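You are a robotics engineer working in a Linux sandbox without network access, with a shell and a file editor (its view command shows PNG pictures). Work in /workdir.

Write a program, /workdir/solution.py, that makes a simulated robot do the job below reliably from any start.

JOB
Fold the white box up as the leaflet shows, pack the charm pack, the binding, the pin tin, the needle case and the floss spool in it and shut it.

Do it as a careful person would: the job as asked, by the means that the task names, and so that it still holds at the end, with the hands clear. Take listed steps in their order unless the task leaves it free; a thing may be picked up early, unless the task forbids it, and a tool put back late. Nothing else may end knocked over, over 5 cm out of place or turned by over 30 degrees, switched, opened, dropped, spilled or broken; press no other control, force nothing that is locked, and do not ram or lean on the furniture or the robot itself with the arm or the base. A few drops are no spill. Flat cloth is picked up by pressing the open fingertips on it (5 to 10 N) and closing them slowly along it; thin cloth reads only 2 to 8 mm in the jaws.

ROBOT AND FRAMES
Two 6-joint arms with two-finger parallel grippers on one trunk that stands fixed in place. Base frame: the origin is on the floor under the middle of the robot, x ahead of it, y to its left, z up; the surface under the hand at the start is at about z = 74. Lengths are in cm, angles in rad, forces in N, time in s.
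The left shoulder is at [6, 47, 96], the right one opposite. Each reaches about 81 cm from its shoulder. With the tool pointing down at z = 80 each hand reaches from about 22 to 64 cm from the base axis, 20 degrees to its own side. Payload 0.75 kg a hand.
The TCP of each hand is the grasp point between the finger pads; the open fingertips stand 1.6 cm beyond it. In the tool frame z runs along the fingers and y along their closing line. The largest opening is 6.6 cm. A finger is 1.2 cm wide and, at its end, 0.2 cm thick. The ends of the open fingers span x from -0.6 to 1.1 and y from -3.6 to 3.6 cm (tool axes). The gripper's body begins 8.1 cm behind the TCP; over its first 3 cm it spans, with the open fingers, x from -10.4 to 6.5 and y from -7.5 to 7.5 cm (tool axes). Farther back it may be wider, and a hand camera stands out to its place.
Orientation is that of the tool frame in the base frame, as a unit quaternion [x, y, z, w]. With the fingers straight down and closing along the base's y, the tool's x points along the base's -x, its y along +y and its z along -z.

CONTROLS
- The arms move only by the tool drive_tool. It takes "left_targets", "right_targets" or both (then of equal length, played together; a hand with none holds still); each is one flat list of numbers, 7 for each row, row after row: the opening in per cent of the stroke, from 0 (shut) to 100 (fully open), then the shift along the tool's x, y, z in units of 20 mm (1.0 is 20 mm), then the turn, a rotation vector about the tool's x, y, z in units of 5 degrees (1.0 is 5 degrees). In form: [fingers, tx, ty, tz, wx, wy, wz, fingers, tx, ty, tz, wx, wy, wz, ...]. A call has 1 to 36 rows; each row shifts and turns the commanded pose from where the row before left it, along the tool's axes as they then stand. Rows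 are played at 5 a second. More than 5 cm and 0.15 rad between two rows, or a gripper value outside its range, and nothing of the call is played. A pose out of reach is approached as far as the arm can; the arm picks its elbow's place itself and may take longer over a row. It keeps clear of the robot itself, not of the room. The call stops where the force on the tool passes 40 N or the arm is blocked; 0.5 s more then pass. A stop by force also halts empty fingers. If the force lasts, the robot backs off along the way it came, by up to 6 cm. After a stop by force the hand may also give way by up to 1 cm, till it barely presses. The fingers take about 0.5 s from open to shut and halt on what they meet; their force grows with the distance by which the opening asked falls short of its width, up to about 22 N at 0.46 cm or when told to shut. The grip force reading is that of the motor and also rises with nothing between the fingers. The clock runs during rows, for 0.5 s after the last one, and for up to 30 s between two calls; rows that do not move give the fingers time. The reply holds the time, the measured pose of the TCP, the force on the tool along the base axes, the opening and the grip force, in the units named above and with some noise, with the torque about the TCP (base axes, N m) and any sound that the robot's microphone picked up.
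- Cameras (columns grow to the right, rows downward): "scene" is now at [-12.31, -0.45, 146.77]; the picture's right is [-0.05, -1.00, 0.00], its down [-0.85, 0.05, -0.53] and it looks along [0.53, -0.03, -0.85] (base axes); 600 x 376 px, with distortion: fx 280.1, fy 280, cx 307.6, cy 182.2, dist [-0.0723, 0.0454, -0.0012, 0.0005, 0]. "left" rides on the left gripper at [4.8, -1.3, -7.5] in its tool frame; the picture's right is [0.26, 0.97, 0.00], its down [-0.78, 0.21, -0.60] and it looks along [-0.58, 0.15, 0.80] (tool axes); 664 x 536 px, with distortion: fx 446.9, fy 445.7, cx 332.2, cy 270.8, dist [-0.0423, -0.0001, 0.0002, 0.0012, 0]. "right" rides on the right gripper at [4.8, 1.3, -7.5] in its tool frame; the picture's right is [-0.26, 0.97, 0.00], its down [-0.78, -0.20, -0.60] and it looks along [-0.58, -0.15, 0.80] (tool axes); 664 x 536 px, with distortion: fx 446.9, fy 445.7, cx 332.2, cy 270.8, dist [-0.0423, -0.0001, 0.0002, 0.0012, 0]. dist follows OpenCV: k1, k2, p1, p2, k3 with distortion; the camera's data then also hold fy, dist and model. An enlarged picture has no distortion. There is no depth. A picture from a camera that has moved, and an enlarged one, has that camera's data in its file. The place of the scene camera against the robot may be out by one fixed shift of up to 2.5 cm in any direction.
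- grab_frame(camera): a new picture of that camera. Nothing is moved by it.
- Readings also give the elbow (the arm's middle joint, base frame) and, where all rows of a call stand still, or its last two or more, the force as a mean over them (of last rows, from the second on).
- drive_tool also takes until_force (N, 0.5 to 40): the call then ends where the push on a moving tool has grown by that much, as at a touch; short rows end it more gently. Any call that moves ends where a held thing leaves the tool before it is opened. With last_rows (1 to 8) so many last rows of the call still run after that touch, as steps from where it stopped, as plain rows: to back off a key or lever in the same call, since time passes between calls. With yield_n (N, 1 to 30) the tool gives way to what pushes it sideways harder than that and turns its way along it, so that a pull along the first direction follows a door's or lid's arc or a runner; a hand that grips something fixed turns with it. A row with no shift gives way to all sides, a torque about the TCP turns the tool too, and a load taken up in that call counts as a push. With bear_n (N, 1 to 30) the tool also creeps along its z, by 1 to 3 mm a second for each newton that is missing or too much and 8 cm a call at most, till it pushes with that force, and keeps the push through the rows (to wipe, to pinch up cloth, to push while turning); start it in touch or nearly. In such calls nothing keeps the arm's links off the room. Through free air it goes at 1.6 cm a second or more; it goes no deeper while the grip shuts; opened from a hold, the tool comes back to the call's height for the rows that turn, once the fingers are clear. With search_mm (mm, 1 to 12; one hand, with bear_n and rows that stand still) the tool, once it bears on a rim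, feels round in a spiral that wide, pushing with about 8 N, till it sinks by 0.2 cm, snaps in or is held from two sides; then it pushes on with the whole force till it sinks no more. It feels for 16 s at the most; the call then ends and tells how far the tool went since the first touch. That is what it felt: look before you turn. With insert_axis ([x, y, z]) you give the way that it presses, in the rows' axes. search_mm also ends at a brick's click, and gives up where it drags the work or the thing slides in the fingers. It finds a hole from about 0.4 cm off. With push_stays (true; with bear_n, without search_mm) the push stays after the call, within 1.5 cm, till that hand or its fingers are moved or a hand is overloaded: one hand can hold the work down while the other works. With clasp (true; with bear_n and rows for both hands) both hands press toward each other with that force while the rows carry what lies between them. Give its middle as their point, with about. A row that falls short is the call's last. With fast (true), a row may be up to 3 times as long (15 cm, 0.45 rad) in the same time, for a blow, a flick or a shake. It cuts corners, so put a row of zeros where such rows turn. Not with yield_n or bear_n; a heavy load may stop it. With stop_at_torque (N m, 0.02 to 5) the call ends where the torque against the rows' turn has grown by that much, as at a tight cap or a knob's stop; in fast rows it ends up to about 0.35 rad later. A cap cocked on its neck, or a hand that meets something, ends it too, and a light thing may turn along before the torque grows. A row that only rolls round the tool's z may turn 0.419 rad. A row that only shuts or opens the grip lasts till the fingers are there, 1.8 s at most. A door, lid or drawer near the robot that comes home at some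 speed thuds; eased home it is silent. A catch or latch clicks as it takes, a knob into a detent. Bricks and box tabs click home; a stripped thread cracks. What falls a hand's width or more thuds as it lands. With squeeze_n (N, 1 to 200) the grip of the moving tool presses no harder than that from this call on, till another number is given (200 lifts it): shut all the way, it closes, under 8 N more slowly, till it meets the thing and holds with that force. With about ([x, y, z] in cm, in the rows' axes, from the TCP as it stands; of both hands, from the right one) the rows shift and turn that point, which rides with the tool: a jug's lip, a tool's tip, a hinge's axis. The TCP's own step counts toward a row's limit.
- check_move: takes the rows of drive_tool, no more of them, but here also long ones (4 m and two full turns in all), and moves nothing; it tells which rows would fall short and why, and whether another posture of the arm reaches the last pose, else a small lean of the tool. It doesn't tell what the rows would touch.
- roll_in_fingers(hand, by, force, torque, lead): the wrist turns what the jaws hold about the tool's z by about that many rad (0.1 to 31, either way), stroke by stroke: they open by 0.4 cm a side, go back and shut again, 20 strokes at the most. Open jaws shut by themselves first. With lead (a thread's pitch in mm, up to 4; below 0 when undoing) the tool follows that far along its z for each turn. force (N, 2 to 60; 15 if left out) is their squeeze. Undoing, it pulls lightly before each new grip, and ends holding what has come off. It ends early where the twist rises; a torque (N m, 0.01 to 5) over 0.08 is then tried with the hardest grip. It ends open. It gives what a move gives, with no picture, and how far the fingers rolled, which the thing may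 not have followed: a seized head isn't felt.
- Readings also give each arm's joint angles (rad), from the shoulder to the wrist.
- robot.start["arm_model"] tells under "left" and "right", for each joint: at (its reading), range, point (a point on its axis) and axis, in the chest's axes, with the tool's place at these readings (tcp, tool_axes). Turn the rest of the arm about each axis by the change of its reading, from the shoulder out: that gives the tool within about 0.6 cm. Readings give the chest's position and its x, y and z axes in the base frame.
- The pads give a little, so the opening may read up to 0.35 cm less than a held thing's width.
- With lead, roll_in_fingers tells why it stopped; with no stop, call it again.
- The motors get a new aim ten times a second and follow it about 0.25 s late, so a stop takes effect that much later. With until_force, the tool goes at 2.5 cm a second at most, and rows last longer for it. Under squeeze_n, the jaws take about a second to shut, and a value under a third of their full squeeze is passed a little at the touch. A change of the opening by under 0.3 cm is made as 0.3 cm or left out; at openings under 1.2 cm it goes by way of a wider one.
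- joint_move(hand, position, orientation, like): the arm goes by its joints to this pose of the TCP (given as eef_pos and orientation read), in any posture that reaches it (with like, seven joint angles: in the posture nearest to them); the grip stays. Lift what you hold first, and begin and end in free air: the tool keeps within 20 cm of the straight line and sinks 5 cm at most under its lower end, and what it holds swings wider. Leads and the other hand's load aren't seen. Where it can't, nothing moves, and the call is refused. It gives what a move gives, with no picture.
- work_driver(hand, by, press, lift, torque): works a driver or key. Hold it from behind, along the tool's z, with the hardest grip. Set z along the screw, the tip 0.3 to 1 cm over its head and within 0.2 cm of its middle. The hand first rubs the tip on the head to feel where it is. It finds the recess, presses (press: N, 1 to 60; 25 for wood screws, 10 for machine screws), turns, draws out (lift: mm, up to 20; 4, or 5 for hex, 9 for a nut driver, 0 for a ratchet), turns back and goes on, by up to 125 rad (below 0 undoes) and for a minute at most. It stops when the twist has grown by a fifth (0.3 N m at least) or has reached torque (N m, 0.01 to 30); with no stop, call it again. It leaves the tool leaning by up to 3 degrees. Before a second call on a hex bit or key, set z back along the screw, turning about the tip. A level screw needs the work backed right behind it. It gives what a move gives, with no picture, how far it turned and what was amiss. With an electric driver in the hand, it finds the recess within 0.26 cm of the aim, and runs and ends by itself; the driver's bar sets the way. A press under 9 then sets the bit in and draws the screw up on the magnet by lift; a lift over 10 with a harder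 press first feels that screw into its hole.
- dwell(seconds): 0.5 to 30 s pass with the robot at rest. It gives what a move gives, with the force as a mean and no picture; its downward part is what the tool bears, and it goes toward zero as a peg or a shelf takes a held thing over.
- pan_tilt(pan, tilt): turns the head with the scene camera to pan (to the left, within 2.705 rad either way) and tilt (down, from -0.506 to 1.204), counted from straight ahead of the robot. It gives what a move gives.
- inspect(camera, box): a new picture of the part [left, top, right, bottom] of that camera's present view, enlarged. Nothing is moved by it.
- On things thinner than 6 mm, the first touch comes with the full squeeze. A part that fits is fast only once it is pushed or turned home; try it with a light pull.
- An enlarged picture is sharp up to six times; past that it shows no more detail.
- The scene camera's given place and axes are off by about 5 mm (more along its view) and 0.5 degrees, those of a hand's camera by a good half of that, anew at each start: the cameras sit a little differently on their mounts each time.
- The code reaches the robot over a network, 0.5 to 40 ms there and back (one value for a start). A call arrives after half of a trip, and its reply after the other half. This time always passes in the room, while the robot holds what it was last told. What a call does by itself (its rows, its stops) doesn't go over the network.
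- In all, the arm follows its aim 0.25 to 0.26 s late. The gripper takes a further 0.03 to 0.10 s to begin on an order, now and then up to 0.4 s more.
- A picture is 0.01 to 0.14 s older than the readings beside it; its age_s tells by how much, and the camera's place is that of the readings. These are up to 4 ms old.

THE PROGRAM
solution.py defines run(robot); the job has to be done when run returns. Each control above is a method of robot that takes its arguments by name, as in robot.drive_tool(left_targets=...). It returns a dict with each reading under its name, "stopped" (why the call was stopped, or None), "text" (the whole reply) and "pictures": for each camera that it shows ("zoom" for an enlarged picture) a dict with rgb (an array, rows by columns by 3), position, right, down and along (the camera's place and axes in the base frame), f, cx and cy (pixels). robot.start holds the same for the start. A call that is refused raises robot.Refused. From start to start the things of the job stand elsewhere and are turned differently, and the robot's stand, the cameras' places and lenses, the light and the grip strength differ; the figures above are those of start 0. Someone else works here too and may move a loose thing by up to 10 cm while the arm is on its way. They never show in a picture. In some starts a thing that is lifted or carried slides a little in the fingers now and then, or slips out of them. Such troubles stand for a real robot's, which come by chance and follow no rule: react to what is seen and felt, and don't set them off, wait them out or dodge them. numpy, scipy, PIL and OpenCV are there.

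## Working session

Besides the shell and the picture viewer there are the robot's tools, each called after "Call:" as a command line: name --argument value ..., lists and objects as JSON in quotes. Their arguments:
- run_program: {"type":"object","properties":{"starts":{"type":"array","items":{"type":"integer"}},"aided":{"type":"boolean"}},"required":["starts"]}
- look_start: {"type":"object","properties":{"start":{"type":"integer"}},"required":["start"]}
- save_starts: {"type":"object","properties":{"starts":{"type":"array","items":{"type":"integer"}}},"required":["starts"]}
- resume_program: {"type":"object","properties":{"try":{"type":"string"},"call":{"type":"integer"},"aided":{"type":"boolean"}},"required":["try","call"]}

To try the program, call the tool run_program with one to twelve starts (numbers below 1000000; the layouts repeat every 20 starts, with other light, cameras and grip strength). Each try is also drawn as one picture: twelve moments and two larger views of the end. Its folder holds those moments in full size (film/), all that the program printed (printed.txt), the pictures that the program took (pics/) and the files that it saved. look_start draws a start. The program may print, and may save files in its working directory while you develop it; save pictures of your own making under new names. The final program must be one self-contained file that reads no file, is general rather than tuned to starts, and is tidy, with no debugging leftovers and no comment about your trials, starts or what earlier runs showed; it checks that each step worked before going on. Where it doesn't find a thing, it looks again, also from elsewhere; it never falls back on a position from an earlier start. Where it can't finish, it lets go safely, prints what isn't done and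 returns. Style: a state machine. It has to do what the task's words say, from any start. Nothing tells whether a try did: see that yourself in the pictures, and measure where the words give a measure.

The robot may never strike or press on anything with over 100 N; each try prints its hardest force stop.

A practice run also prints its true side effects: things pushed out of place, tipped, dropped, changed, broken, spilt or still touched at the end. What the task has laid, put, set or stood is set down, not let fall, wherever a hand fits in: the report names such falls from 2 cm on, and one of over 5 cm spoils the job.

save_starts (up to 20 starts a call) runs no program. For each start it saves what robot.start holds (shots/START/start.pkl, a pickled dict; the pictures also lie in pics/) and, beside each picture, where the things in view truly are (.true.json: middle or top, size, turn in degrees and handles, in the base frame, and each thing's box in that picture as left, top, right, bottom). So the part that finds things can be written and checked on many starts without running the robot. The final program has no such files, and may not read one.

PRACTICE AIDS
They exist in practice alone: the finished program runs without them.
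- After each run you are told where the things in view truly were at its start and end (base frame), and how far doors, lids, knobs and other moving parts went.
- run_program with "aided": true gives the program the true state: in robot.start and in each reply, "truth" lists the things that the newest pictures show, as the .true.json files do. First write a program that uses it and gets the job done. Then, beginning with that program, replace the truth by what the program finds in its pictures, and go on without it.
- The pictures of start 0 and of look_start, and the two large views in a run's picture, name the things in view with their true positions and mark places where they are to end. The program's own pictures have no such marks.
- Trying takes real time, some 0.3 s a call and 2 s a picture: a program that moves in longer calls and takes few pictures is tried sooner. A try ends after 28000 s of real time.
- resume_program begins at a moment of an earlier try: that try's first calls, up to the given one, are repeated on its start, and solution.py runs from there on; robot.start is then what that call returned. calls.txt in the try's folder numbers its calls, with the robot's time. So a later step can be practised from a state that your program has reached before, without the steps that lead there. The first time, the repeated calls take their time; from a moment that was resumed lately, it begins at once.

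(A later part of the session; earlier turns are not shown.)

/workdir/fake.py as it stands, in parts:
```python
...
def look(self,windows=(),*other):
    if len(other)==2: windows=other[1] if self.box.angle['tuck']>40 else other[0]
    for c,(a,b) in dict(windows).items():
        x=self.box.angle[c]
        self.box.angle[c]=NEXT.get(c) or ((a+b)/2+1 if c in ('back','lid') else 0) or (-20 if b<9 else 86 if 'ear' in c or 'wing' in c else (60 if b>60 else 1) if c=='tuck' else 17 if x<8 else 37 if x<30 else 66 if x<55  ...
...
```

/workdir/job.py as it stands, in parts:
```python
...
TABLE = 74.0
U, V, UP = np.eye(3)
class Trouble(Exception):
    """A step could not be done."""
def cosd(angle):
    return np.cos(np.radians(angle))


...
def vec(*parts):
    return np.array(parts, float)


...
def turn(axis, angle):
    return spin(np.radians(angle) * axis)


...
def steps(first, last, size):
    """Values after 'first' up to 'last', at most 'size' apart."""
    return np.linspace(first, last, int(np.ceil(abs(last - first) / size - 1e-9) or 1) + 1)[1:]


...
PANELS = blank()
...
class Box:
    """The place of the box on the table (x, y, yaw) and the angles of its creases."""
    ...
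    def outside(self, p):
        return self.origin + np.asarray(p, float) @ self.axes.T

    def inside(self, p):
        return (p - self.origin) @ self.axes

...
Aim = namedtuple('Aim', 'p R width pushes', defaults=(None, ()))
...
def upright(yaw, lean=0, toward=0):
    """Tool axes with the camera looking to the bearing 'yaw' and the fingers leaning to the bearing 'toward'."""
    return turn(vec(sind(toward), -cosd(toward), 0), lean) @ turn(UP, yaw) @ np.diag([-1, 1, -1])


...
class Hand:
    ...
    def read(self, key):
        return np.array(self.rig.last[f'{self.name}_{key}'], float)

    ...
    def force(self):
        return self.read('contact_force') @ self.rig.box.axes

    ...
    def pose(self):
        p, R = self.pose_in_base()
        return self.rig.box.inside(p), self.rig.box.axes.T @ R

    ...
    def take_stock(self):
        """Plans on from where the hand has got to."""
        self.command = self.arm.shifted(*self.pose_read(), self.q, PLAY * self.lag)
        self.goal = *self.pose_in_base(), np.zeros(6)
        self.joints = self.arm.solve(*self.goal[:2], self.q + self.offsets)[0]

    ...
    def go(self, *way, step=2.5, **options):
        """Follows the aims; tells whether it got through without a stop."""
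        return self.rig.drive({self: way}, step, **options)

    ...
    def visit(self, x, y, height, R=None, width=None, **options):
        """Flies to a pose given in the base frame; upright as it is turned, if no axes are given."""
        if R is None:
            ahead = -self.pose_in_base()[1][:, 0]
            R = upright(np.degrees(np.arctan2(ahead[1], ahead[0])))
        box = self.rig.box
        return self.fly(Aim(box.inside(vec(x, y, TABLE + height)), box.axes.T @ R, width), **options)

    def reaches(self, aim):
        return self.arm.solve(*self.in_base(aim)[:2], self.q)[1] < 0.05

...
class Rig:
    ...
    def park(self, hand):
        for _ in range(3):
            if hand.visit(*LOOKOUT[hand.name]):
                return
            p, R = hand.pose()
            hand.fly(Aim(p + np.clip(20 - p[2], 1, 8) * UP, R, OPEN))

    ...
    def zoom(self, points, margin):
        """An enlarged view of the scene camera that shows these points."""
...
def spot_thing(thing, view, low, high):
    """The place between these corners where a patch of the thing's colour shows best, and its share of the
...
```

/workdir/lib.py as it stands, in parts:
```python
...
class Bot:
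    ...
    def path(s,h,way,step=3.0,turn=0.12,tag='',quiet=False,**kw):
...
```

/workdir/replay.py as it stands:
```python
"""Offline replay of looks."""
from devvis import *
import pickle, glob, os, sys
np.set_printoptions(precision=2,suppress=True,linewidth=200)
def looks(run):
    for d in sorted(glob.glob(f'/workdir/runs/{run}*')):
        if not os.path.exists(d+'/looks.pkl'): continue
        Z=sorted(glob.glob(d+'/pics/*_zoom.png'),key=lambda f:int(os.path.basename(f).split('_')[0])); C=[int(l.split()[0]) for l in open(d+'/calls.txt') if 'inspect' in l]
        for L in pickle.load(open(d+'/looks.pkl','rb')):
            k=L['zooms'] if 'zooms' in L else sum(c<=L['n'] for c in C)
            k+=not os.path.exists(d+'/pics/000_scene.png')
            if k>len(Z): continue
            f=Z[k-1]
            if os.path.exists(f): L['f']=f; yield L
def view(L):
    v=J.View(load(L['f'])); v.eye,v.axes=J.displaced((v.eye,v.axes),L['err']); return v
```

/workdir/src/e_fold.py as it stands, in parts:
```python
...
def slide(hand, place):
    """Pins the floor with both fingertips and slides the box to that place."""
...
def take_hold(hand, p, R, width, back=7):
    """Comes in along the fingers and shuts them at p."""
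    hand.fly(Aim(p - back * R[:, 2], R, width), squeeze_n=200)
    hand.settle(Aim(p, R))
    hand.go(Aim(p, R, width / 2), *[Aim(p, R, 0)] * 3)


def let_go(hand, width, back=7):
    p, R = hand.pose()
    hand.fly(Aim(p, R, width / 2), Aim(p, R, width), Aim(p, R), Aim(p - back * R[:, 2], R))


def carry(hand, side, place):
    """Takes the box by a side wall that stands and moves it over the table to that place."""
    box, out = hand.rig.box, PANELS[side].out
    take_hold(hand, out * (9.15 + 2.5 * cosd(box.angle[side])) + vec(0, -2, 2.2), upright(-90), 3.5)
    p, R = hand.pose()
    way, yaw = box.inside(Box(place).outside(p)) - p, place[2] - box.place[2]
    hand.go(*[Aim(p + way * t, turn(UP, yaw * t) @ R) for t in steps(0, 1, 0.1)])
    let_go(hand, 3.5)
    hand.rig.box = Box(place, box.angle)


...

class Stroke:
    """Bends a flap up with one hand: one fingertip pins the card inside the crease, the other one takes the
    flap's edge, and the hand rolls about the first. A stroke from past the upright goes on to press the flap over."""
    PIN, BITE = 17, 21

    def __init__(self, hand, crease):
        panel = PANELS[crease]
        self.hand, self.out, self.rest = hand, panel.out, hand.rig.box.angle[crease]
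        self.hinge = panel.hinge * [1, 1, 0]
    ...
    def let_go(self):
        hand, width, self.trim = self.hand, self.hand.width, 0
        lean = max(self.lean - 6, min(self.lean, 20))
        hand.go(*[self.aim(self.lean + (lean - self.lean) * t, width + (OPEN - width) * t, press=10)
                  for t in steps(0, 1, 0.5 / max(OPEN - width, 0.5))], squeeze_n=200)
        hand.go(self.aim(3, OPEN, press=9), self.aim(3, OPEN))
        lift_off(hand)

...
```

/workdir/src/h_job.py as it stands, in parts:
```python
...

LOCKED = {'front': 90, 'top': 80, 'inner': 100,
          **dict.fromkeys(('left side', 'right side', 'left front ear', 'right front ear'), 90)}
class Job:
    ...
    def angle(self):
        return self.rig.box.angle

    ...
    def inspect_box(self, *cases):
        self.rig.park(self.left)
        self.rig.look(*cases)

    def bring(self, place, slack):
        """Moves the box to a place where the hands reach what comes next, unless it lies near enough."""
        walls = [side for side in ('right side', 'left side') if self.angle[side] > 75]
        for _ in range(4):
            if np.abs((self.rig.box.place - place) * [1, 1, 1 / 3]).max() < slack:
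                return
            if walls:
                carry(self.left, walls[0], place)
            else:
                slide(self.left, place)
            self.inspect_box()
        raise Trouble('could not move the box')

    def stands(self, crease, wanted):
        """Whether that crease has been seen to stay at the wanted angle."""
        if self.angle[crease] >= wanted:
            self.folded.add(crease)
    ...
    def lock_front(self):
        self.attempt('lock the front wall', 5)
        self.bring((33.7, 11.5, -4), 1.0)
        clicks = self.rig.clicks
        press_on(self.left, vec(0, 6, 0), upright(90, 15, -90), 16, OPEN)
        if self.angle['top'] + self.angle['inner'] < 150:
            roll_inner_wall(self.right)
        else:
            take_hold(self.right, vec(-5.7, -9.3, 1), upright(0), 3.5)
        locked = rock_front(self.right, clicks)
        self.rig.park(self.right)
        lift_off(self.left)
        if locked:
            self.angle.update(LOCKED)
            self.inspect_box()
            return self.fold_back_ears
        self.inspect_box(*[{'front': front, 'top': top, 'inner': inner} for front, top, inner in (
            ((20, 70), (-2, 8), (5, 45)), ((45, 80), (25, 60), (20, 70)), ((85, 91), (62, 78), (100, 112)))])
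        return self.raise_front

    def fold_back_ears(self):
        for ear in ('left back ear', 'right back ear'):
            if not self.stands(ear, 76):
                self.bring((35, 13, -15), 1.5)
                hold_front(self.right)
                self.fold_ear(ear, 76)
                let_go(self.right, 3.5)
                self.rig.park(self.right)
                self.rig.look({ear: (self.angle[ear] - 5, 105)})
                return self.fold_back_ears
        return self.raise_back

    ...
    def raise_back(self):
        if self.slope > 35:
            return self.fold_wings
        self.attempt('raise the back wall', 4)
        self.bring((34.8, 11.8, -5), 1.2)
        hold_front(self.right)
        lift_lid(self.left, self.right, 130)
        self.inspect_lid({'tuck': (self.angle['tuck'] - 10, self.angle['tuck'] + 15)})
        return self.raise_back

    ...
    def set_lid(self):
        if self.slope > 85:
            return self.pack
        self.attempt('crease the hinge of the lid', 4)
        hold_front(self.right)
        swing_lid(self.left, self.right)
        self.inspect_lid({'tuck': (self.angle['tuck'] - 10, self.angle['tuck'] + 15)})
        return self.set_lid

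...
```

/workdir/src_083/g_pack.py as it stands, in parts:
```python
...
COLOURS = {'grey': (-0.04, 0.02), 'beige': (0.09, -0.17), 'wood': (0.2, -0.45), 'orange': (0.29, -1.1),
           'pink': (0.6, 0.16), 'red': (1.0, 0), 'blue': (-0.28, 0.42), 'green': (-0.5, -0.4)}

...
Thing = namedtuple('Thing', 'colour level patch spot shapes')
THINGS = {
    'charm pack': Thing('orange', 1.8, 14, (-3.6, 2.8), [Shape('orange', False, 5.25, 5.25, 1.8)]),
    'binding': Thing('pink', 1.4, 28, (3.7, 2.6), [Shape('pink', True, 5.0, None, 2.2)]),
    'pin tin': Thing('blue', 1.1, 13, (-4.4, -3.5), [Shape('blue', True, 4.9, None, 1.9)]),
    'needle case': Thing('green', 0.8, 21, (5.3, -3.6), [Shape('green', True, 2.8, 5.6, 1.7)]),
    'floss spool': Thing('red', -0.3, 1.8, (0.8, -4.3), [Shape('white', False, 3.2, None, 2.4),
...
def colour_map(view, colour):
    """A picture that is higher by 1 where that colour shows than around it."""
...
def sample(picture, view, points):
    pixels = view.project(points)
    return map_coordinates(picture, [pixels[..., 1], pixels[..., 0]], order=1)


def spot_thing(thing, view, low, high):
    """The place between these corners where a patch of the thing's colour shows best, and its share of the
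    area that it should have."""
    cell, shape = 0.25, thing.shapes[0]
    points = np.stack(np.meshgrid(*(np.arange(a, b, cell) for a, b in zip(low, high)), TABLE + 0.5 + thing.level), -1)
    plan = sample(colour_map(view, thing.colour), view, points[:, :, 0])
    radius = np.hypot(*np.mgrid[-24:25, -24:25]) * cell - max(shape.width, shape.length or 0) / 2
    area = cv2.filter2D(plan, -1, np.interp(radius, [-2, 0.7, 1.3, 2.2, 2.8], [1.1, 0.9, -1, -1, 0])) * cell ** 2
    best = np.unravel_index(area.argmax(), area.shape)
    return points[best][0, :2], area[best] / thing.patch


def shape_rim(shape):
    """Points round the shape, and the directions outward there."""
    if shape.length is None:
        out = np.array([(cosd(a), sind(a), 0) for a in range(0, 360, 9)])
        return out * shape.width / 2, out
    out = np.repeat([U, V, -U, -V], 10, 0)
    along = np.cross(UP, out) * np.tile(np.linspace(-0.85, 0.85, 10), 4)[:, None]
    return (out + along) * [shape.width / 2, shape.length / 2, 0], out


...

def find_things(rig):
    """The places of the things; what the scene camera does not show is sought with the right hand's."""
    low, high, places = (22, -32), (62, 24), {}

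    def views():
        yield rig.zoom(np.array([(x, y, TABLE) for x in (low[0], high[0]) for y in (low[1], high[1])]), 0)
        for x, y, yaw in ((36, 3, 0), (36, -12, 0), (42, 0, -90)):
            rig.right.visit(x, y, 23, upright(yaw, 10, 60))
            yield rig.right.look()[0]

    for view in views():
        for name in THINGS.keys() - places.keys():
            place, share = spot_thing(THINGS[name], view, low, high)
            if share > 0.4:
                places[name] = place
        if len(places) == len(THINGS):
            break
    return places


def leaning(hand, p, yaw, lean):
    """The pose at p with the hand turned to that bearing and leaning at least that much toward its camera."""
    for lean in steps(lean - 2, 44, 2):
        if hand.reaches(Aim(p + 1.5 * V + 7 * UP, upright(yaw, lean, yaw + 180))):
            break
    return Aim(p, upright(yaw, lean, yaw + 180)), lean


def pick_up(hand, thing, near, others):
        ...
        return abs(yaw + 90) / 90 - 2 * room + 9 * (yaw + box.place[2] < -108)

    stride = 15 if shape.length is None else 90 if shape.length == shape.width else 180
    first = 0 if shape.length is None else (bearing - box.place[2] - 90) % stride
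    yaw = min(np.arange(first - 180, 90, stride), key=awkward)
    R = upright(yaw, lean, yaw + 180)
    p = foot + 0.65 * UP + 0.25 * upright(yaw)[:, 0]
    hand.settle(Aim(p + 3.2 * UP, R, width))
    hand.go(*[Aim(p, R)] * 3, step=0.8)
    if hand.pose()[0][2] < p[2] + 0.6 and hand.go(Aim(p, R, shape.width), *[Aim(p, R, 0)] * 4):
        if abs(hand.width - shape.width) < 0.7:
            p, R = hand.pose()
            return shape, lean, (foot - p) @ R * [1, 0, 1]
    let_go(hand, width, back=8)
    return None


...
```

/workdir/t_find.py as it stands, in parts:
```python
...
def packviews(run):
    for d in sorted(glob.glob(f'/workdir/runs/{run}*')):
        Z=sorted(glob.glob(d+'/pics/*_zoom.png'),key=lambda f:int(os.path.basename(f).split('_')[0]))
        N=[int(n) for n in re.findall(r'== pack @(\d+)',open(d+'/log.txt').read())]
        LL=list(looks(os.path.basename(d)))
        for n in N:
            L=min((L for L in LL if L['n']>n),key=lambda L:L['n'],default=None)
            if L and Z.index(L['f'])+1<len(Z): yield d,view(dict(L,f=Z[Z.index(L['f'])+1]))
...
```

View /workdir/v/a.png

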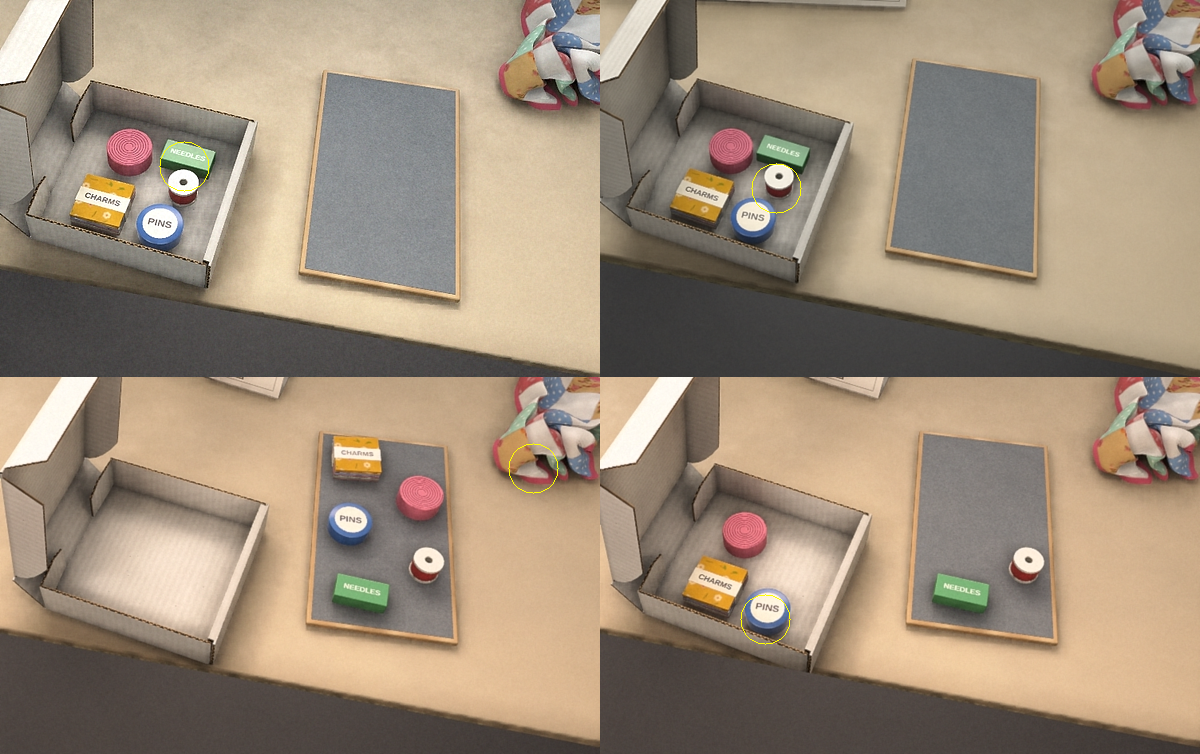

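```bash
cd /workdir; cat > /tmp/t.py <<'E'
import sys; sys.path.insert(0,'/workdir')
from t_find import *
VV=[x for r in ('079','083','084') for x in packviews(r)]
base=dict(J.COLOURS)
for ch in [dict(blue=(-0.18,0.28)),dict(blue=(-0.18,0.28),green=(-0.3,-0.25),red=(0.9,-0.02)),dict(blue=(-0.18,0.28),green=(-0.25,-0.22),red=(0.8,-0.05),pink=(0.55,0.14))]:
    J.COLOURS.update(base); J.COLOURS.update(ch); print(ch)
    for n,t in J.THINGS.items():
        A=np.array([(J.spot_thing(t,v,(22,-32),(62,0))[1],J.spot_thing(t,v,(25,4),(44,24))[1]) for d,v in VV])
        out=A[:,0]>0.7
        print('  ',n,'outside',np.sort(A[out,0])[[0,-1]],'false in',A[out,1].max().round(2),'| inside',np.sort(A[~out,1])[[0,1,-1]],'false out',A[~out,0].max().round(2))
E
python3 /tmp/t.py
```

```text
{'blue': (-0.18, 0.28)}
   charm pack outside [0.96 1.03] false in 0.0 | inside [1.   1.   1.08] false out 0.0
   binding outside [0.98 1.02] false in 0.0 | inside [0.9  0.9  0.94] false out 0.35
   pin tin outside [0.84 1.28] false in 0.0 | inside [0.52 0.52 0.95] false out 0.0
   needle case outside [0.83 1.04] false in 0.0 | inside [0.31 0.41 0.98] false out 0.0
   floss spool outside [0.9 1.3] false in 0.05 | inside [0.42 0.58 0.77] false out 0.43
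{'blue': (-0.18, 0.28), 'green': (-0.3, -0.25), 'red': (0.9, -0.02)}
   charm pack outside [0.96 1.03] false in 0.0 | inside [1.   1.   1.08] false out 0.0
   binding outside [0.98 1.02] false in 0.0 | inside [0.9  0.9  0.94] false out 0.35
   pin tin outside [0.84 1.28] false in 0.0 | inside [0.52 0.52 0.95] false out 0.0
   needle case outside [1.05 1.17] false in 0.0 | inside [0.89 0.97 1.15] false out 0.22
   floss spool outside [0.71 1.41] false in 0.91 | inside [0.65 0.77 0.91] false out 0.51
{'blue': (-0.18, 0.28), 'green': (-0.25, -0.22), 'red': (0.8, -0.05), 'pink': (0.55, 0.14)}
   charm pack outside [0.96 1.03] false in 0.0 | inside [1.   1.   1.08] false out 0.0
   binding outside [0.94 1.02] false in 0.0 | inside [0.8  0.82 0.95] false out 0.33
   pin tin outside [0.84 1.28] false in 0.0 | inside [0.52 0.52 0.95] false out 0.0
   needle case outside [1.09 1.19] false in 0.0 | inside [0.99 1.04 1.18] false out 0.25
   floss spool outside [0.73 1.46] false in 2.42 | inside [0.86 0.97 1.04] false out 0.65
```

```bash
cd /workdir; python3 show.py 084_start3 572 590 | grep -v -E "pack r|views|find_things|zoom|LOOK" | cut -c1-150; python3 show.py 084_start8 476 507 | grep -v -E "pack r|views|find_things|zoom|LOOK" | cut -c1-150
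```

```text
##### 084_start3
 # bindi[18.7 -25.8] floss[9.3 -28.4] needl[3.9 -22.6] pin t[11.3 -19.8] charm[22.1 -17.7]
[573] pick_up r p=[21.9 -18.4 10.5] e=[-0.2 0.2 -0.1] F=[-14 -11 0] w=6.6 g=0 | 
 # score 0.73 foot [53.61 -7.83 75.13] bearing -82 lean 28
[575] pick_up r p=[22.5 -17.7 4.6] e=[0.4 -0.2 -0.] F=[-14 -10 3] w=6.6 g=0 | 
[576] pick_up r p=[22.2 -17.5 4.4] e=[0. 0. -0.3] F=[12 9 -3] w=6.6 g=0 | 
[577] pick_up r p=[21.9 -17.6 4.2] e=[-0.2 -0. -0.4] F=[15 12 -4] w=6.6 g=0 | 
[578] pick_up r p=[22.2 -17.3 2.2] e=[0. 0.2 0.7] F=[-11 -9 3] w=6.6 g=0 | 
[579] let_go r p=[23.3 -20.9 9.3] e=[0.1 0. 0.] F=[15 10 -3] w=6.6 g=0 | 
== pack @579
 # bindi[18.8 -26.] floss[9.3 -28.4] needl[3.9 -22.6] pin t[11.3 -19.8] charm[22.4 -17.7]
[584] pick_up r p=[22.5 -18.9 10.3] e=[0.1 -0.3 -0.3] F=[-13 -11 -1] w=6.6 g=0 | 
 # score 0.73 foot [53.83 -7.83 75.2] bearing -81 lean 28
[586] pick_up r p=[22.4 -17.4 4.7] e=[-0. 0.1 0.1] F=[-14 -10 2] w=6.6 g=0 | 
[587] pick_up r p=[22.4 -17.4 1.5] e=[0. 0.1 0.1] F=[-10 -7 3] w=6.6 g=0 | 
[588] pick_up r p=[22.4 -17.4 1.5] e=[0. 0.1 0.1] F=[-8 -6 3] w=5.41 g=23 | 
[589] put_in r p=[22.2 -17.6 6.5] e=[-0.2 -0.2 -0.7] F=[0 -1 -6] w=5.41 g=23 | 
[590] put_in r p=[-4. 2.7 6.6] e=[-0.4 -0.5 -0.5] F=[-7 -19 1] w=5.41 g=23 | 
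##### 084_start8
[476] pick_up r p=[16.2 -28.4 4.7] e=[0.1 -0.1 0.] F=[1 2 3] w=6.58 g=0 | 
[477] pick_up r p=[16.1 -28.1 1.5] e=[0. 0.2 0.] F=[-5 -5 4] w=6.58 g=0 | 
[478] pick_up r p=[16.2 -28. 1.5] e=[0.2 0.3 0.1] F=[-3 -3 5] w=4.76 g=34 | 
[479] put_in r p=[16. -27.9 6.8] e=[-0.2 0.1 -0.3] F=[6 3 -6] w=4.76 g=33 | 
[480] put_in r p=[3.6 3.1 6.5] e=[-0.1 -0. -0.6] F=[-8 -17 2] w=4.76 g=33 | 
[481] put_in r p=[3.5 3. 5.9] e=[-0.2 -0.2 -1.2] F=[9 21 -6] w=4.73 g=33 | 
[482] put_in r p=[4. 3.1 7.2] e=[0.3 -0.1 0.1] F=[8 19 -4] w=4.73 g=32 | 
[483] put_in r p=[4. 3.3 4.8] e=[0.3 0.2 1.1] F=[-9 -18 3] w=4.76 g=33 | 
[484] put_in r p=[3.7 3.2 3.7] e=[-0. 0.1 -0.] F=[0 -2 2] w=4.73 g=33 | 
 IK miss [39.1 17.2 75.1] 0.73 [1.01 1.22 0.65 0.48 0.62 2.42]
[485] put_in r p=[3.6 3.1 0.9] e=[-0.1 -0.1 -0.2] F=[-1 -5 5] w=4.73 g=32 | 
 IK miss [39. 17.2 74.9] 0.77 [1.02 1.22 0.66 0.47 0.62 2.41]
[486] let_go r p=[3.5 -1.7 5.8] e=[-0.1 -0.1 -0.4] F=[7 14 -5] w=5.63 g=0 | 
== pack @486
 # bindi[2.9 2.5] charm[-3.9 2.9] pin t[9.8 -21.5] needl[1.1 -24.7] floss[6.5 -30.8]
[491] pick_up r p=[9.8 -22.4 10.9] e=[0. -0. 0.2] F=[-6 -8 1] w=6.61 g=0 | 
 # score 0.97 foot [41.56 -8.08 74.7] bearing 0 lean 14
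[493] pick_up r p=[9.9 -21.2 4.6] e=[0.3 0.2 0.1] F=[-5 -8 1] w=6.61 g=0 | 
[494] pick_up r p=[9.5 -21.5 4.2] e=[-0. -0.1 -0.4] F=[8 8 -3] w=6.61 g=0 | 
[495] pick_up r p=[9.5 -21.3 4.5] e=[-0.1 0.1 -0.1] F=[8 10 -5] w=6.61 g=0 | 
[496] pick_up r p=[9.5 -21.2 2.] e=[-0. 0.2 0.6] F=[1 2 3] w=6.61 g=0 | 
[497] let_go r p=[9.4 -23.2 9.9] e=[-0.1 -0.1 0.1] F=[7 9 -4] w=6.55 g=0 | 
== pack @497
 # bindi[2.9 2.5] charm[-3.9 2.9] pin t[9.8 -21.5] needl[1.1 -24.7] floss[6.5 -30.8]
[502] pick_up r p=[9.7 -22.4 10.7] e=[-0. -0. 0.1] F=[-7 -7 0] w=6.55 g=0 | 
 # score 0.94 foot [41.64 -8.12 74.8] bearing 0 lean 14
[504] pick_up r p=[9.8 -21.2 4.6] e=[0.1 0.1 -0.1] F=[-6 -9 2] w=6.55 g=0 | 
[505] pick_up r p=[9.5 -21.5 1.4] e=[-0.1 -0.1 -0.] F=[-1 0 3] w=6.55 g=0 | 
[506] pick_up r p=[9.5 -21.4 1.4] e=[-0.2 -0.1 -0.1] F=[2 1 5] w=4.64 g=33 | 
[507] put_in r p=[9.3 -21.7 6.6] e=[-0.2 -0.2 -0.4] F=[1 0 -6] w=4.64 g=33 | 
```

```bash
cd /workdir; cat > ed.py <<'E'
class F:
    def __init__(s,n): s.n='/workdir/'+n; s.t=open(s.n).read()
    def sub(s,a,b,count=1):
        assert s.t.count(a)==count,(s.t.count(a),a); s.t=s.t.replace(a,b); return s
    def cut(s,a,b,new):
        i=s.t.index(a); j=s.t.index(b,i) if b else len(s.t); s.t=s.t[:i]+new+s.t[j:]; return s
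    def save(s): open(s.n,'w').write(s.t)
E
python3 - <<'E'
from ed import F
f=F('src/e_fold.py')
f.cut('def carry(hand, side, place):','class Stroke:','''FRONT_GRIP = Aim(vec(-3, -9.3, 2.5), upright(0, 10, 0))


def side_grip(box, side):
    return Aim(PANELS[side].out * (9.15 + 2.5 * cosd(box.angle[side])) + vec(0, -2, 2.2), upright(-90))


def carry(hand, grip, place):
    """Takes the box by a wall that stands and moves it over the table to that place."""
    box = hand.rig.box
    take_hold(hand, grip.p, grip.R, 3.5)
    p, R = hand.pose()
    way, yaw = box.inside(Box(place).outside(p)) - p, place[2] - box.place[2]
    hand.go(*[Aim(p + way * t, turn(UP, yaw * t) @ R) for t in steps(0, 1, 0.1)])
    let_go(hand, 3.5)
    hand.rig.box = Box(place, box.angle)


def hold_front(hand):
    """Takes the locked front wall and bears down on it."""
    take_hold(hand, FRONT_GRIP.p, FRONT_GRIP.R, 3.5)
    p = hand.pose()[0]
    hand.go(Aim(p, FRONT_GRIP.R, 0, [(-10 * UP, p)]))


''').save()
f=F('src/g_pack.py')
f.sub("'blue': (-0.28, 0.42), 'green': (-0.5, -0.4)","'blue': (-0.18, 0.28), 'green': (-0.33, -0.28)")
f.cut('def spot_thing(','def shape_rim(','''def spot_thing(thing, view, box, taken):
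    """The place where a patch of the thing's colour shows best, away from the places that are taken, and its share
    of the area that it should have. In the box, where walls and other things hide some of it, that counts double."""
    cell, shape = 0.25, thing.shapes[0]
    points = np.stack(np.meshgrid(*(np.arange(a, b, cell) for a, b in zip(*SEARCHED)), TABLE + 0.5 + thing.level), -1)[:, :, 0]
    plan = sample(colour_map(view, thing.colour), view, points)
    radius = np.hypot(*np.mgrid[-24:25, -24:25]) * cell - max(shape.width, shape.length or 0) / 2
    area = cv2.filter2D(plan, -1, np.interp(radius, [-2, 0.7, 1.3, 2.2, 2.8], [1.1, 0.9, -1, -1, 0])) * cell ** 2
    area *= 1 + (np.abs(box.inside(points)[..., :2]).max(2) < 9)
    for place in taken:
        area *= np.linalg.norm(points[..., :2] - place, axis=2) > 3.3
    best = np.unravel_index(area.argmax(), area.shape)
    return points[best][:2], area[best] / thing.patch


''')
f.sub("THINGS = {","SEARCHED = (22, -32), (62, 24)  # corners of the part of the table where the things are sought\nTHINGS = {")
f.cut('def find_things(','def leaning(','''def find_things(rig):
    """The places of the things; what the scene camera does not show is sought with the right hand's."""
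    def views():
        yield rig.zoom(np.array([(a[0], b[1], TABLE) for a in SEARCHED for b in SEARCHED]), 0)
        for x, y, yaw in ((36, 3, 0), (36, -12, 0), (42, 0, -90)):
            rig.right.visit(x, y, 23, upright(yaw, 10, 60))
            yield rig.right.look()[0]

    places = {}
    for view in views():
        for name, thing in THINGS.items():
            if name not in places:
                place, share = spot_thing(thing, view, rig.box, places.values())
                if share > 0.45:
                    places[name] = place
        if len(places) == len(THINGS):
            break
    return places


''')
f.sub('''    hand.go(*[Aim(p, R)] * 3, step=0.8)
''','''    if hand.go(*[Aim(p, R)] * 3, step=0.8) and hand.pose()[0][2] > p[2] + 0.3 and hand.force[2] < 7:
        hand.take_stock()
        hand.go(Aim(p, R))
''')
f.save()
f=F('src/h_job.py')
f.cut("        walls = [side for side","        raise Trouble('could not move",'''        for _ in range(4):
            if np.abs((self.rig.box.place - place) * [1, 1, 1 / 3]).max() < slack:
                return
            walls = [side for side in ('right side', 'left side') if self.angle[side] > 75]
            if 'front' in self.folded and self.right.reaches(FRONT_GRIP._replace(p=FRONT_GRIP.p + V)):
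                carry(self.right, FRONT_GRIP, place)
                self.rig.park(self.right)
            elif walls:
                carry(self.left, side_grip(self.rig.box, walls[0]), place)
            else:
                slide(self.left, place)
            self.inspect_box()
''')
f.sub("            self.angle.update(LOCKED)\n","            self.angle.update(LOCKED)\n            self.folded.add('front')\n")
f.sub("        self.bring((34.8, 11.8, -5), 1.2)\n","        self.bring(HOME, 1.2)\n")
f.sub('''- 1)
                hold_front(self.right)
''','''- 1)
                self.bring(HOME, 2)
                hold_front(self.right)
''')
f.sub('''- 1)
        hold_front(self.right)
''','''- 1)
        self.bring(HOME, 2)
        hold_front(self.right)
''')
f.sub('''lid', 4)
        hold_front(self.right)
''','''lid', 4)
        self.bring(HOME, 2)
        hold_front(self.right)
''')
f.sub('''        self.inspect_box()
        places =''','''        self.inspect_box()
        self.bring(HOME - U, 1.5)
        places =''')
f.sub("LOCKED = {","HOME = vec(34.8, 11.8, -5)  # where both hands reach the tray and the lid\nLOCKED = {")
f.save()
E
python3 build.py; python3 fake.py 2>&1 | tail -8 | cut -c1-160
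```

```text
None 447 [0. 0. 0.] 
sim time 876.5000000000005
```

Call:
run_program --starts '[3,7,9,10]' --aided true

```text
start 3: the program ran to its end; ended at 99 s after 75 calls; force stops 0; side effects: none; picture: runs/085_start3/film.png
truly, at the start (base frame, cm): white box middle [41.9, 22.9, 74.1], turned 24.0 degrees; charm pack middle [52.8, -8.3, 75.7], turned -83.0 degrees; white box inside top [41.8, 23.0, 74.3], turned 24.0 degrees; binding middle [48.2, -16.0, 75.9], turned -87.0 degrees; pin tin middle [42.8, -8.3, 75.7], turned -87.0 degrees; needle case middle [33.9, -10.2, 75.6], turned -93.0 degrees; floss spool middle [38.7, -17.0, 76.0], turned -87.0 degrees; white box left side middle [31.3, 18.3, 74.1], turned to 0.0 degrees (shut 90.0, open 0.0); kit box parts board middle [44.0, -12.2, 74.4], turned -87.0 degrees; white box front wall middle [46.7, 11.8, 74.1], turned to -0.0 degrees (shut 90.0, open 0.0); white box left front ear middle [36.2, 7.1, 74.1], turned to -0.0 degrees (shut 90.0, open 0.0); white box left back ear middle [26.5, 29.3, 74.1], turned to 0.0 degrees (shut 90.0, open 0.0); white box back wall middle [37.1, 34.0, 74.1], turned to -0.0 degrees (shut 90.0, open 0.0); white box wall top middle [47.8, 9.3, 74.1], turned to -0.0 degrees (shut 90.0, open 0.0); white box right side middle [52.5, 27.5, 74.1], turned to 0.0 degrees (shut 90.0, open 0.0); white box inner wall middle [48.9, 6.8, 74.1], turned to 0.0 degrees (shut 90.0, open 0.0)
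truly, at the end (base frame, cm): white box middle [44.2, 20.7, 74.1], turned 18.0 degrees; charm pack middle [52.8, -8.3, 75.7], turned -83.0 degrees; white box inside top [44.2, 20.8, 74.3], turned 18.0 degrees; binding middle [48.2, -16.0, 75.9], turned -87.0 degrees; pin tin middle [42.8, -8.3, 75.7], turned -87.0 degrees; needle case middle [33.9, -10.2, 75.6], turned -93.0 degrees; floss spool middle [38.7, -17.0, 76.0], turned -87.0 degrees; white box back wall middle [40.5, 32.2, 74.1], turned to 0.0 degrees (shut 90.0, open 0.0); white box left back ear middle [29.5, 28.6, 74.2], turned to 0.3 degrees (shut 90.0, open 0.0); white box lid middle [37.0, 43.1, 74.1], turned to -0.0 degrees (shut 90.0, open 0.0); white box left lid wing middle [26.8, 40.2, 74.2], turned to 0.3 degrees (shut 90.0, open 0.0); kit box parts board middle [44.0, -12.2, 74.4], turned -87.0 degrees; white box left side middle [33.2, 17.1, 74.2], turned to 0.6 degrees (shut 90.0, open 0.0); white box right back ear middle [51.5, 35.6, 74.2], turned to 0.1 degrees (shut 90.0, open 0.0); white box right lid wing middle [46.9, 46.7, 74.2], turned to 0.1 degrees (shut 90.0, open 0.0); white box right side middle [55.2, 24.2, 74.2], turned to 0.2 degrees (shut 90.0, open 0.0)
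truly, parts that move: white box left side turns from 90 (shut) to 0 (open) degrees: 0 at the start, 0 to 0.6 on the way, 0.6 at the end; white box front wall turns from 90 (shut) to 0 (open) degrees: -0 at the start, -0 to 0.1 on the way, 0 at the end; white box left front ear turns from 90 (shut) to 0 (open) degrees: -0 at the start, -0 to -0 on the way, 0 at the end; white box left back ear turns from 90 (shut) to 0 (open) degrees: 0 at the start, 0 to 0.3 on the way, 0.3 at the end; white box back wall turns from 90 (shut) to 0 (open) degrees: -0 at the start, -0 to 0.1 on the way, 0 at the end; white box wall top turns from 90 (shut) to 0 (open) degrees: -0 at the start, -0 to -0 on the way, 0 at the end; white box right side turns from 90 (shut) to 0 (open) degrees: 0 at the start, 0 to 0.2 on the way, 0.2 at the end; white box inner wall turns from 90 (shut) to 0 (open) degrees: 0 at the start, 0 to 0 on the way, 0 at the end
FAILED Trouble('could not move the box')
fold_sides 75 [44.2 20.7 17.8]

start 7: the program ran to its end; ended at 1005 s after 500 calls; force stops 4, the hardest at 42 N; side effects: none; picture: runs/085_start7/film.png
truly, at the start (base frame, cm): white box middle [43.0, 21.7, 74.1], turned 7.0 degrees; charm pack middle [52.0, -8.3, 75.7], turned -85.0 degrees; white box inside top [43.0, 21.9, 74.3], turned 7.0 degrees; binding middle [47.2, -15.9, 75.9], turned -89.0 degrees; pin tin middle [42.0, -8.0, 75.7], turned -89.0 degrees; needle case middle [33.1, -9.7, 75.6], turned -95.0 degrees; floss spool middle [37.7, -16.6, 76.0], turned -89.0 degrees; kit box parts board middle [43.1, -12.0, 74.4], turned -89.0 degrees; white box left front ear middle [33.0, 8.1, 74.1], turned to -0.0 degrees (shut 90.0, open 0.0);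 white box left side middle [31.5, 20.3, 74.1], turned to 0.0 degrees (shut 90.0, open 0.0); white box inner wall middle [45.2, 4.4, 74.1], turned to 0.0 degrees (shut 90.0, open 0.0); white box wall top middle [44.8, 7.0, 74.1], turned to -0.0 degrees (shut 90.0, open 0.0); white box front wall middle [44.5, 9.7, 74.1], turned to -0.0 degrees (shut 90.0, open 0.0); white box left back ear middle [30.0, 32.2, 74.1], turned to 0.0 degrees (shut 90.0, open 0.0); white box back wall middle [41.5, 33.7, 74.1], turned to -0.0 degrees (shut 90.0, open 0.0); white box right front ear middle [56.0, 11.0, 74.1], turned to -0.0 degrees (shut 90.0, open 0.0)
truly, at the end (base frame, cm): white box middle [33.0, 11.5, 74.1], turned -5.0 degrees; charm pack middle [29.8, 15.1, 75.2], turned -96.0 degrees; white box inside top [33.0, 11.7, 74.3], turned -5.0 degrees; binding middle [47.2, -15.9, 75.9], turned -89.0 degrees; pin tin middle [42.0, -8.0, 75.7], turned -89.0 degrees; needle case middle [33.1, -9.7, 75.6], turned -95.0 degrees; floss spool middle [37.7, -16.6, 76.0], turned -89.0 degrees; white box lid flap middle [34.0, 21.8, 96.9], turned to 62.9 degrees (shut 90.0, open 0.0); white box lid middle [34.2, 23.9, 86.9], turned to 43.9 degrees (shut 90.0, open 0.0); white box right lid wing middle [42.8, 21.2, 87.1], turned to 84.8 degrees (shut 90.0, open 0.0); white box left lid wing middle [25.3, 22.9, 87.1], turned to 87.5 degrees (shut 90.0, open 0.0); white box back wall middle [34.1, 22.7, 76.0], turned to 48.4 degrees (shut 90.0, open 0.0); white box right back ear middle [40.4, 20.3, 76.6], turned to 87.1 degrees (shut 90.0, open 0.0); white box left back ear middle [27.4, 21.6, 76.6], turned to 86.1 degrees (shut 90.0, open 0.0); kit box parts board middle [43.1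, -12.0, 74.4], turned -89.0 degrees; white box right side middle [42.1, 10.6, 76.6], turned to 88.8 degrees (shut 90.0, open 0.0)
truly, parts that move: white box left front ear turns from 90 (shut) to 0 (open) degrees: -0 at the start, -42.2 to 147.9 on the way, 89.6 at the end; white box left side turns from 90 (shut) to 0 (open) degrees: 0 at the start, 0 to 150 on the way, 89.1 at the end; white box inner wall turns from 90 (shut) to 0 (open) degrees: 0 at the start, -0.1 to 107.1 on the way, 98.9 at the end; white box wall top turns from 90 (shut) to 0 (open) degrees: -0 at the start, -0.2 to 98 on the way, 80.1 at the end; white box front wall turns from 90 (shut) to 0 (open) degrees: -0 at the start, -1.8 to 90.6 on the way, 89.5 at the end; white box left back ear turns from 90 (shut) to 0 (open) degrees: 0 at the start, -42.1 to 146.6 on the way, 86.1 at the end; white box back wall turns from 90 (shut) to 0 (open) degrees: -0 at the start, -1 to 88.9 on the way, 48.4 at the end; white box right front ear turns from 90 (shut) to 0 (open) degrees: -0 at the start, -52.4 to 148 on the way, 89.6 at the end
FAILED Trouble('the box is not to be seen')
pack 500 [33.  11.5 -5. ] LF=90 Ls=89 Iw=99 Wt=80 Fw=90 LB=86 Bw=48 RF=90 Lid=44 LW=88 RB=87 Rs=89 RW=85 Tk=63

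start 9: the program ran to its end; ended at 101 s after 70 calls; force stops 0; side effects: none; picture: runs/085_start9/film.png
truly, at the start (base frame, cm): white box middle [42.2, 22.7, 74.1], turned 17.0 degrees; charm pack middle [51.5, -7.5, 75.7], turned -81.0 degrees; white box inside top [42.1, 22.8, 74.3], turned 17.0 degrees; binding middle [47.1, -15.4, 75.9], turned -85.0 degrees; pin tin middle [41.5, -7.8, 75.7], turned -85.0 degrees; needle case middle [32.6, -10.1, 75.6], turned -91.0 degrees; floss spool middle [37.7, -16.7, 76.0], turned -85.0 degrees; white box left side middle [31.1, 19.2, 74.1], turned to 0.0 degrees (shut 90.0, open 0.0); white box left front ear middle [34.8, 7.6, 74.1], turned to -0.0 degrees (shut 90.0, open 0.0); kit box parts board middle [42.8, -11.7, 74.4], turned -85.0 degrees; white box left back ear middle [27.6, 30.7, 74.1], turned to 0.0 degrees (shut 90.0, open 0.0); white box front wall middle [45.8, 11.1, 74.1], turned to -0.0 degrees (shut 90.0, open 0.0); white box wall top middle [46.6, 8.5, 74.1], turned to -0.0 degrees (shut 90.0, open 0.0); white box inner wall middle [47.4, 5.9, 74.1], turned to 0.0 degrees (shut 90.0, open 0.0); white box back wall middle [38.6, 34.2, 74.1], turned to -0.0 degrees (shut 90.0, open 0.0); white box left lid wing middle [25.0, 42.4, 74.1], turned to 0.0 degrees (shut 90.0, open 0.0)
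truly, at the end (base frame, cm): white box middle [44.3, 19.5, 74.1], turned 8.0 degrees; charm pack middle [51.5, -7.5, 75.7], turned -81.0 degrees; white box inside top [44.3, 19.6, 74.3], turned 8.0 degrees; binding middle [47.1, -15.4, 75.9], turned -85.0 degrees; pin tin middle [41.5, -7.8, 75.7], turned -85.0 degrees; needle case middle [32.6, -10.1, 75.6], turned -91.0 degrees; floss spool middle [37.7, -16.7, 76.0], turned -85.0 degrees; white box left back ear middle [31.3, 29.8, 74.2], turned to 0.3 degrees (shut 90.0, open 0.0); white box back wall middle [42.7, 31.4, 74.1], turned to -0.0 degrees (shut 90.0, open 0.0); white box left lid wing middle [30.6, 41.8, 74.2], turned to 0.0 degrees (shut 90.0, open 0.0); white box lid middle [41.1, 42.9, 74.1], turned to 0.0 degrees (shut 90.0, open 0.0); kit box parts board middle [42.8, -11.7, 74.4], turned -85.0 degrees; white box left side middle [32.9, 17.9, 74.2], turned to 0.4 degrees (shut 90.0, open 0.0); white box right back ear middle [54.2, 32.9, 74.2], turned to 0.3 degrees (shut 90.0, open 0.0); white box right lid wing middle [51.6, 44.6, 74.2], turned to 0.1 degrees (shut 90.0, open 0.0); white box lid flap middle [39.6, 53.9, 74.2], turned to 0.0 degrees (shut 90.0, open 0.0)
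truly, parts that move: white box left side turns from 90 (shut) to 0 (open) degrees: 0 at the start, 0 to 0.4 on the way, 0.4 at the end; white box left front ear turns from 90 (shut) to 0 (open) degrees: -0 at the start, -0 to -0 on the way, 0 at the end; white box left back ear turns from 90 (shut) to 0 (open) degrees: 0 at the start, 0 to 0.3 on the way, 0.3 at the end; white box front wall turns from 90 (shut) to 0 (open) degrees: -0 at the start, -0 to 0.1 on the way, 0 at the end; white box wall top turns from 90 (shut) to 0 (open) degrees: -0 at the start, -0 to -0 on the way, 0 at the end; white box inner wall turns from 90 (shut) to 0 (open) degrees: 0 at the start, 0 to 0 on the way, 0 at the end; white box back wall turns from 90 (shut) to 0 (open) degrees: -0 at the start, -0 to 0.1 on the way, -0 at the end; white box left lid wing turns from 90 (shut) to 0 (open) degrees: 0 at the start, 0 to 0 on the way, 0 at the end
FAILED Trouble('could not move the box')
fold_sides 70 [44.3 19.5  8. ]

start 10: the program ran to its end; ended at 1202 s after 624 calls; force stops 1, the hardest at 40 N; side effects: none; picture: runs/085_start10/film.png
truly, at the start (base frame, cm): white box middle [46.5, 22.2, 74.1], turned -7.0 degrees; charm pack middle [51.5, -9.4, 75.7], turned -91.0 degrees; white box inside top [46.6, 22.4, 74.3], turned -7.0 degrees; binding middle [45.8, -16.4, 75.9], turned -95.0 degrees; pin tin middle [41.6, -8.0, 75.7], turned -95.0 degrees; needle case middle [32.5, -8.7, 75.6], turned -101.0 degrees; floss spool middle [36.3, -16.1, 76.0], turned -95.0 degrees; white box left front ear middle [33.5, 11.5, 74.1], turned to -0.0 degrees (shut 90.0, open 0.0); kit box parts board middle [42.2, -12.1, 74.4], turned -95.0 degrees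; white box left side middle [35.1, 23.7, 74.1], turned to 0.0 degrees (shut 90.0, open 0.0); white box front wall middle [45.0, 10.2, 74.1], turned to -0.0 degrees (shut 90.0, open 0.0); white box wall top middle [44.7, 7.5, 74.1], turned to -0.0 degrees (shut 90.0, open 0.0); white box inner wall middle [44.3, 4.9, 74.1], turned to 0.0 degrees (shut 90.0, open 0.0); white box left back ear middle [36.6, 35.6, 74.1], turned to 0.0 degrees (shut 90.0, open 0.0); white box right front ear middle [56.5, 8.6, 74.1], turned to -0.0 degrees (shut 90.0, open 0.0); white box back wall middle [48.1, 34.2, 74.1], turned to -0.0 degrees (shut 90.0, open 0.0)
truly, at the end (base frame, cm): white box middle [33.6, 11.4, 74.1], turned -8.0 degrees; white box inside top [33.7, 11.6, 74.3], turned -8.0 degrees; binding middle [37.6, 13.9, 75.4], turned -95.0 degrees; pin tin middle [28.9, 8.8, 75.2], turned -94.0 degrees; needle case middle [38.7, 7.8, 75.1], turned -98.0 degrees; floss spool middle [33.8, 7.4, 75.5], turned -95.0 degrees; white box back wall middle [35.0, 21.0, 76.6], turned to 89.5 degrees (shut 90.0, open 0.0); white box left back ear middle [28.5, 21.5, 76.6], turned to 91.9 degrees (shut 90.0, open 0.0); white box lid middle [33.7, 12.0, 78.6], turned to 92.6 degrees (shut 90.0, open 0.0); kit box parts board middle [42.2, -12.1, 74.4], turned -95.0 degrees; white box left lid wing middle [25.0, 13.0, 76.7], turned to 87.8 degrees (shut 90.0, open 0.0); white box right lid wing middle [42.4, 10.5, 76.7], turned to 87.8 degrees (shut 90.0, open 0.0); white box left side middle [24.6, 12.7, 76.6], turned to 89.5 degrees (shut 90.0, open 0.0); white box right side middle [42.7, 10.2, 76.6], turned to 89.5 degrees (shut 90.0, open 0.0); white box wall top middle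 [32.3, 2.2, 79.0], turned to 77.7 degrees (shut 90.0, open 0.0); white box front wall middle [32.3, 1.9, 76.6], turned to 89.6 degrees (shut 90.0, open 0.0)
truly, parts that move: white box left front ear turns from 90 (shut) to 0 (open) degrees: -0 at the start, -67.9 to 148 on the way, 89.6 at the end; white box left side turns from 90 (shut) to 0 (open) degrees: 0 at the start, 0 to 157.5 on the way, 89.5 at the end; white box front wall turns from 90 (shut) to 0 (open) degrees: -0 at the start, -2.2 to 90.6 on the way, 89.6 at the end; white box wall top turns from 90 (shut) to 0 (open) degrees: -0 at the start, -1.4 to 96.7 on the way, 77.7 at the end; white box inner wall turns from 90 (shut) to 0 (open) degrees: 0 at the start, -0.2 to 109.8 on the way, 101.3 at the end; white box left back ear turns from 90 (shut) to 0 (open) degrees: 0 at the start, -67.9 to 145.7 on the way, 91.9 at the end; white box right front ear turns from 90 (shut) to 0 (open) degrees: -0 at the start, -50.8 to 146.8 on the way, 89.6 at the end; white box back wall turns from 90 (shut) to 0 (open) degrees: -0 at the start, -1.1 to 89.6 on the way, 89.5 at the end
None 624 [33.6 11.4 -7.9] LF=90 Ls=90 Fw=90 Wt=78 Iw=101 LB=92 RF=90 Bw=90 LW=88 Lid=93 RB=92 Rs=90 Tk=88 RW=88
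```

```bash
cd /workdir; python3 show.py 085 | sed 's/\[\(bindi\|charm\|floss\|needl\|pin t\)\[[^[]*\]\( [a-z ]*\[[^[]*\]\)*\]//g; s/\[\(short\|lowered\|pressed\|over\|caged\|backed\|\[\)[^]]*\]\( \[[^]]*\]\)*\]* *//g; s/ foot \[[^]]*\] bearing//g' | cut -c1-700
```

```text
##### 085_start10
find_blank: @0 E-1.3,0.1,1.1
fold_sides: @34 !40F E-0.0,0.1,0.4 @45 Ls15(-1)^42 @56 mv Ls31(-1)^67 @76 Ls67(+0)^129 @89 !99H [goal 2.07 inside 4.14 tip [ 0.3  -0.    0.07]] LB-39(+0)^-6 LF-38(+0)^-6 Ls94(-1)^158 @107 mv Ls89(-1) Rs6(-1) @129 Rs20(-2)^49 @141 Rs33(-4)^72 @152 mv Rs66(+3)^126 @172 [goal 1.90 inside 3.80 tip [-0.29  0.47  0.18]] Rs83(+1)^139 @193 !202H [goal 2.17 inside 4.73 tip [0.1  0.14 0.17]] RB-26(+0)^-1 RF-27(+0)^-1 Rs91(+1)^152 @210
fold_front_ears: @210 mv LF87(+1)^148 Ls87(-1) @238 RF83(+1)^147 Rs86(+1) @255
raise_front: @255 mv Rs90(+1) Iw12(-3)^38 @274 mv Iw19(-1)^52 @294 mv Fw48(+1)^86 Iw23(+0)^46 RF86(-2) Rs88(+1) @317
lock_front: @317 mv click, click Fw90(+0) Iw100(+0)^110 LF90(+0) Ls90(+0) RF90(+0) Wt79(+1)^97
fold_back_ears: @354 mv LB85(+1)^146 @382 RB87(+0)^147 @400
raise_back: @400 mv Bw42(+1)^91 Lid17(-1)^38 @429
fold_wings: @429 LW86(-4)^148 Tk-6(-1)
raise_back: @446
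fold_wings: @446 Lid13(-1) RW83(+3)^145 Tk-8(-6)
raise_back: @465
fold_wings: @465
fold_tuck: @465 Bw35(+2) Lid16(-2) Tk60(+0)^108
set_lid: @482 Bw51(+4)^90 LW88(-6) Lid44(-5)^74 RW86(+0) Tk67(+4)^123 @502
pack: @502  [score 0.71 -90 lean 24] @521 E0.2,0.5,0.9  [score 0.96 0 lean 30] @541  [score 1.00 0 lean 8] @558 E0.2,0.9,0.5  [score 0.99 -11 lean 16] @576 E0.1,0.5,0.1  [score 1.00 0 lean 8] @593 
shut: @597 Bw89(+1) LB92(-6) Lid92(-2) RB92(-5) Rs90(+5) Tk88(-17)^104
== END None 624
##### 085_start3
find_blank: @0 E-0.7,1.0,0.2
fold_sides: @34 mv E0.4,0.4,0.9 mv mv mv
job.Trouble: could not move the box
##### 085_start7
find_blank: @0 E-1.6,-1.7,-0.0
fold_sides: @34 mv E0.4,0.4,0.7 mv Ls14(-1)^40 @60 Ls30(-1)^66 @73 Ls71(-1)^135 @87 !94F !95F !96F [goal 2.09 inside 4.17 tip [ 0.16 -0.    0.04]] LB-20(+0)^-2 LF-21(+0)^-3 Ls89(-1)^150 @103 mv Rs10(-1) @121 Rs18(-2)^50 @132 !138F Rs29(-4) @143 mv Rs40(-5)^84 @163 Rs61(+4)^123 @176 !187H [goal 1.97 inside 3.93 tip [-0.05 -0.02  0.19]] RB-28(+0)^-9 RF-28(+0)^-9 Rs92(+1)^153 @195
fold_front_ears: @195 mv LF86(+1)^148 @219 RF87(+1)^148 @238
raise_front: @238 Iw12(+0)^35 @250 mv Fw50(+1)^91 Iw15(+5)^32 Wt5(-5)^15 @272
lock_front: @272 mv Fw90(-1) Iw103(+7) LF89(-2) Wt76(+2)^98
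raise_front: @312
lock_front: @312 mv RF90(-2) click, click Iw100(+0) Wt80(+0)
fold_back_ears: @337 mv LB86(+2)^147 @362 RB87(+0)^148 @380
raise_back: @380 mv Bw42(+1)^92 Lid18(+0)^40 @407
fold_wings: @407 LW85(-2)^148 Lid14(+1) Tk-11(+0)
raise_back: @423
fold_wings: @423 RW85(+1)^143 Tk-15(-3)
raise_back: @439
fold_wings: @439
fold_tuck: @439 Bw31(-1)^40 Lid17(+1) Tk57(+0)^107
set_lid: @454 Bw51(+3)^91 LW88(-5) Lid46(-4)^76 Tk63(+3) @472
pack: @472 mv Bw48(+6)  [score 0.75 -83 lean 24] @495
job.Trouble: the box is not to be seen
##### 085_start9
find_blank: @0 E-0.9,-0.9,0.3
fold_sides: @34 mv E0.1,0.1,0.6 mv mv mv
job.Trouble: could not move the box
```

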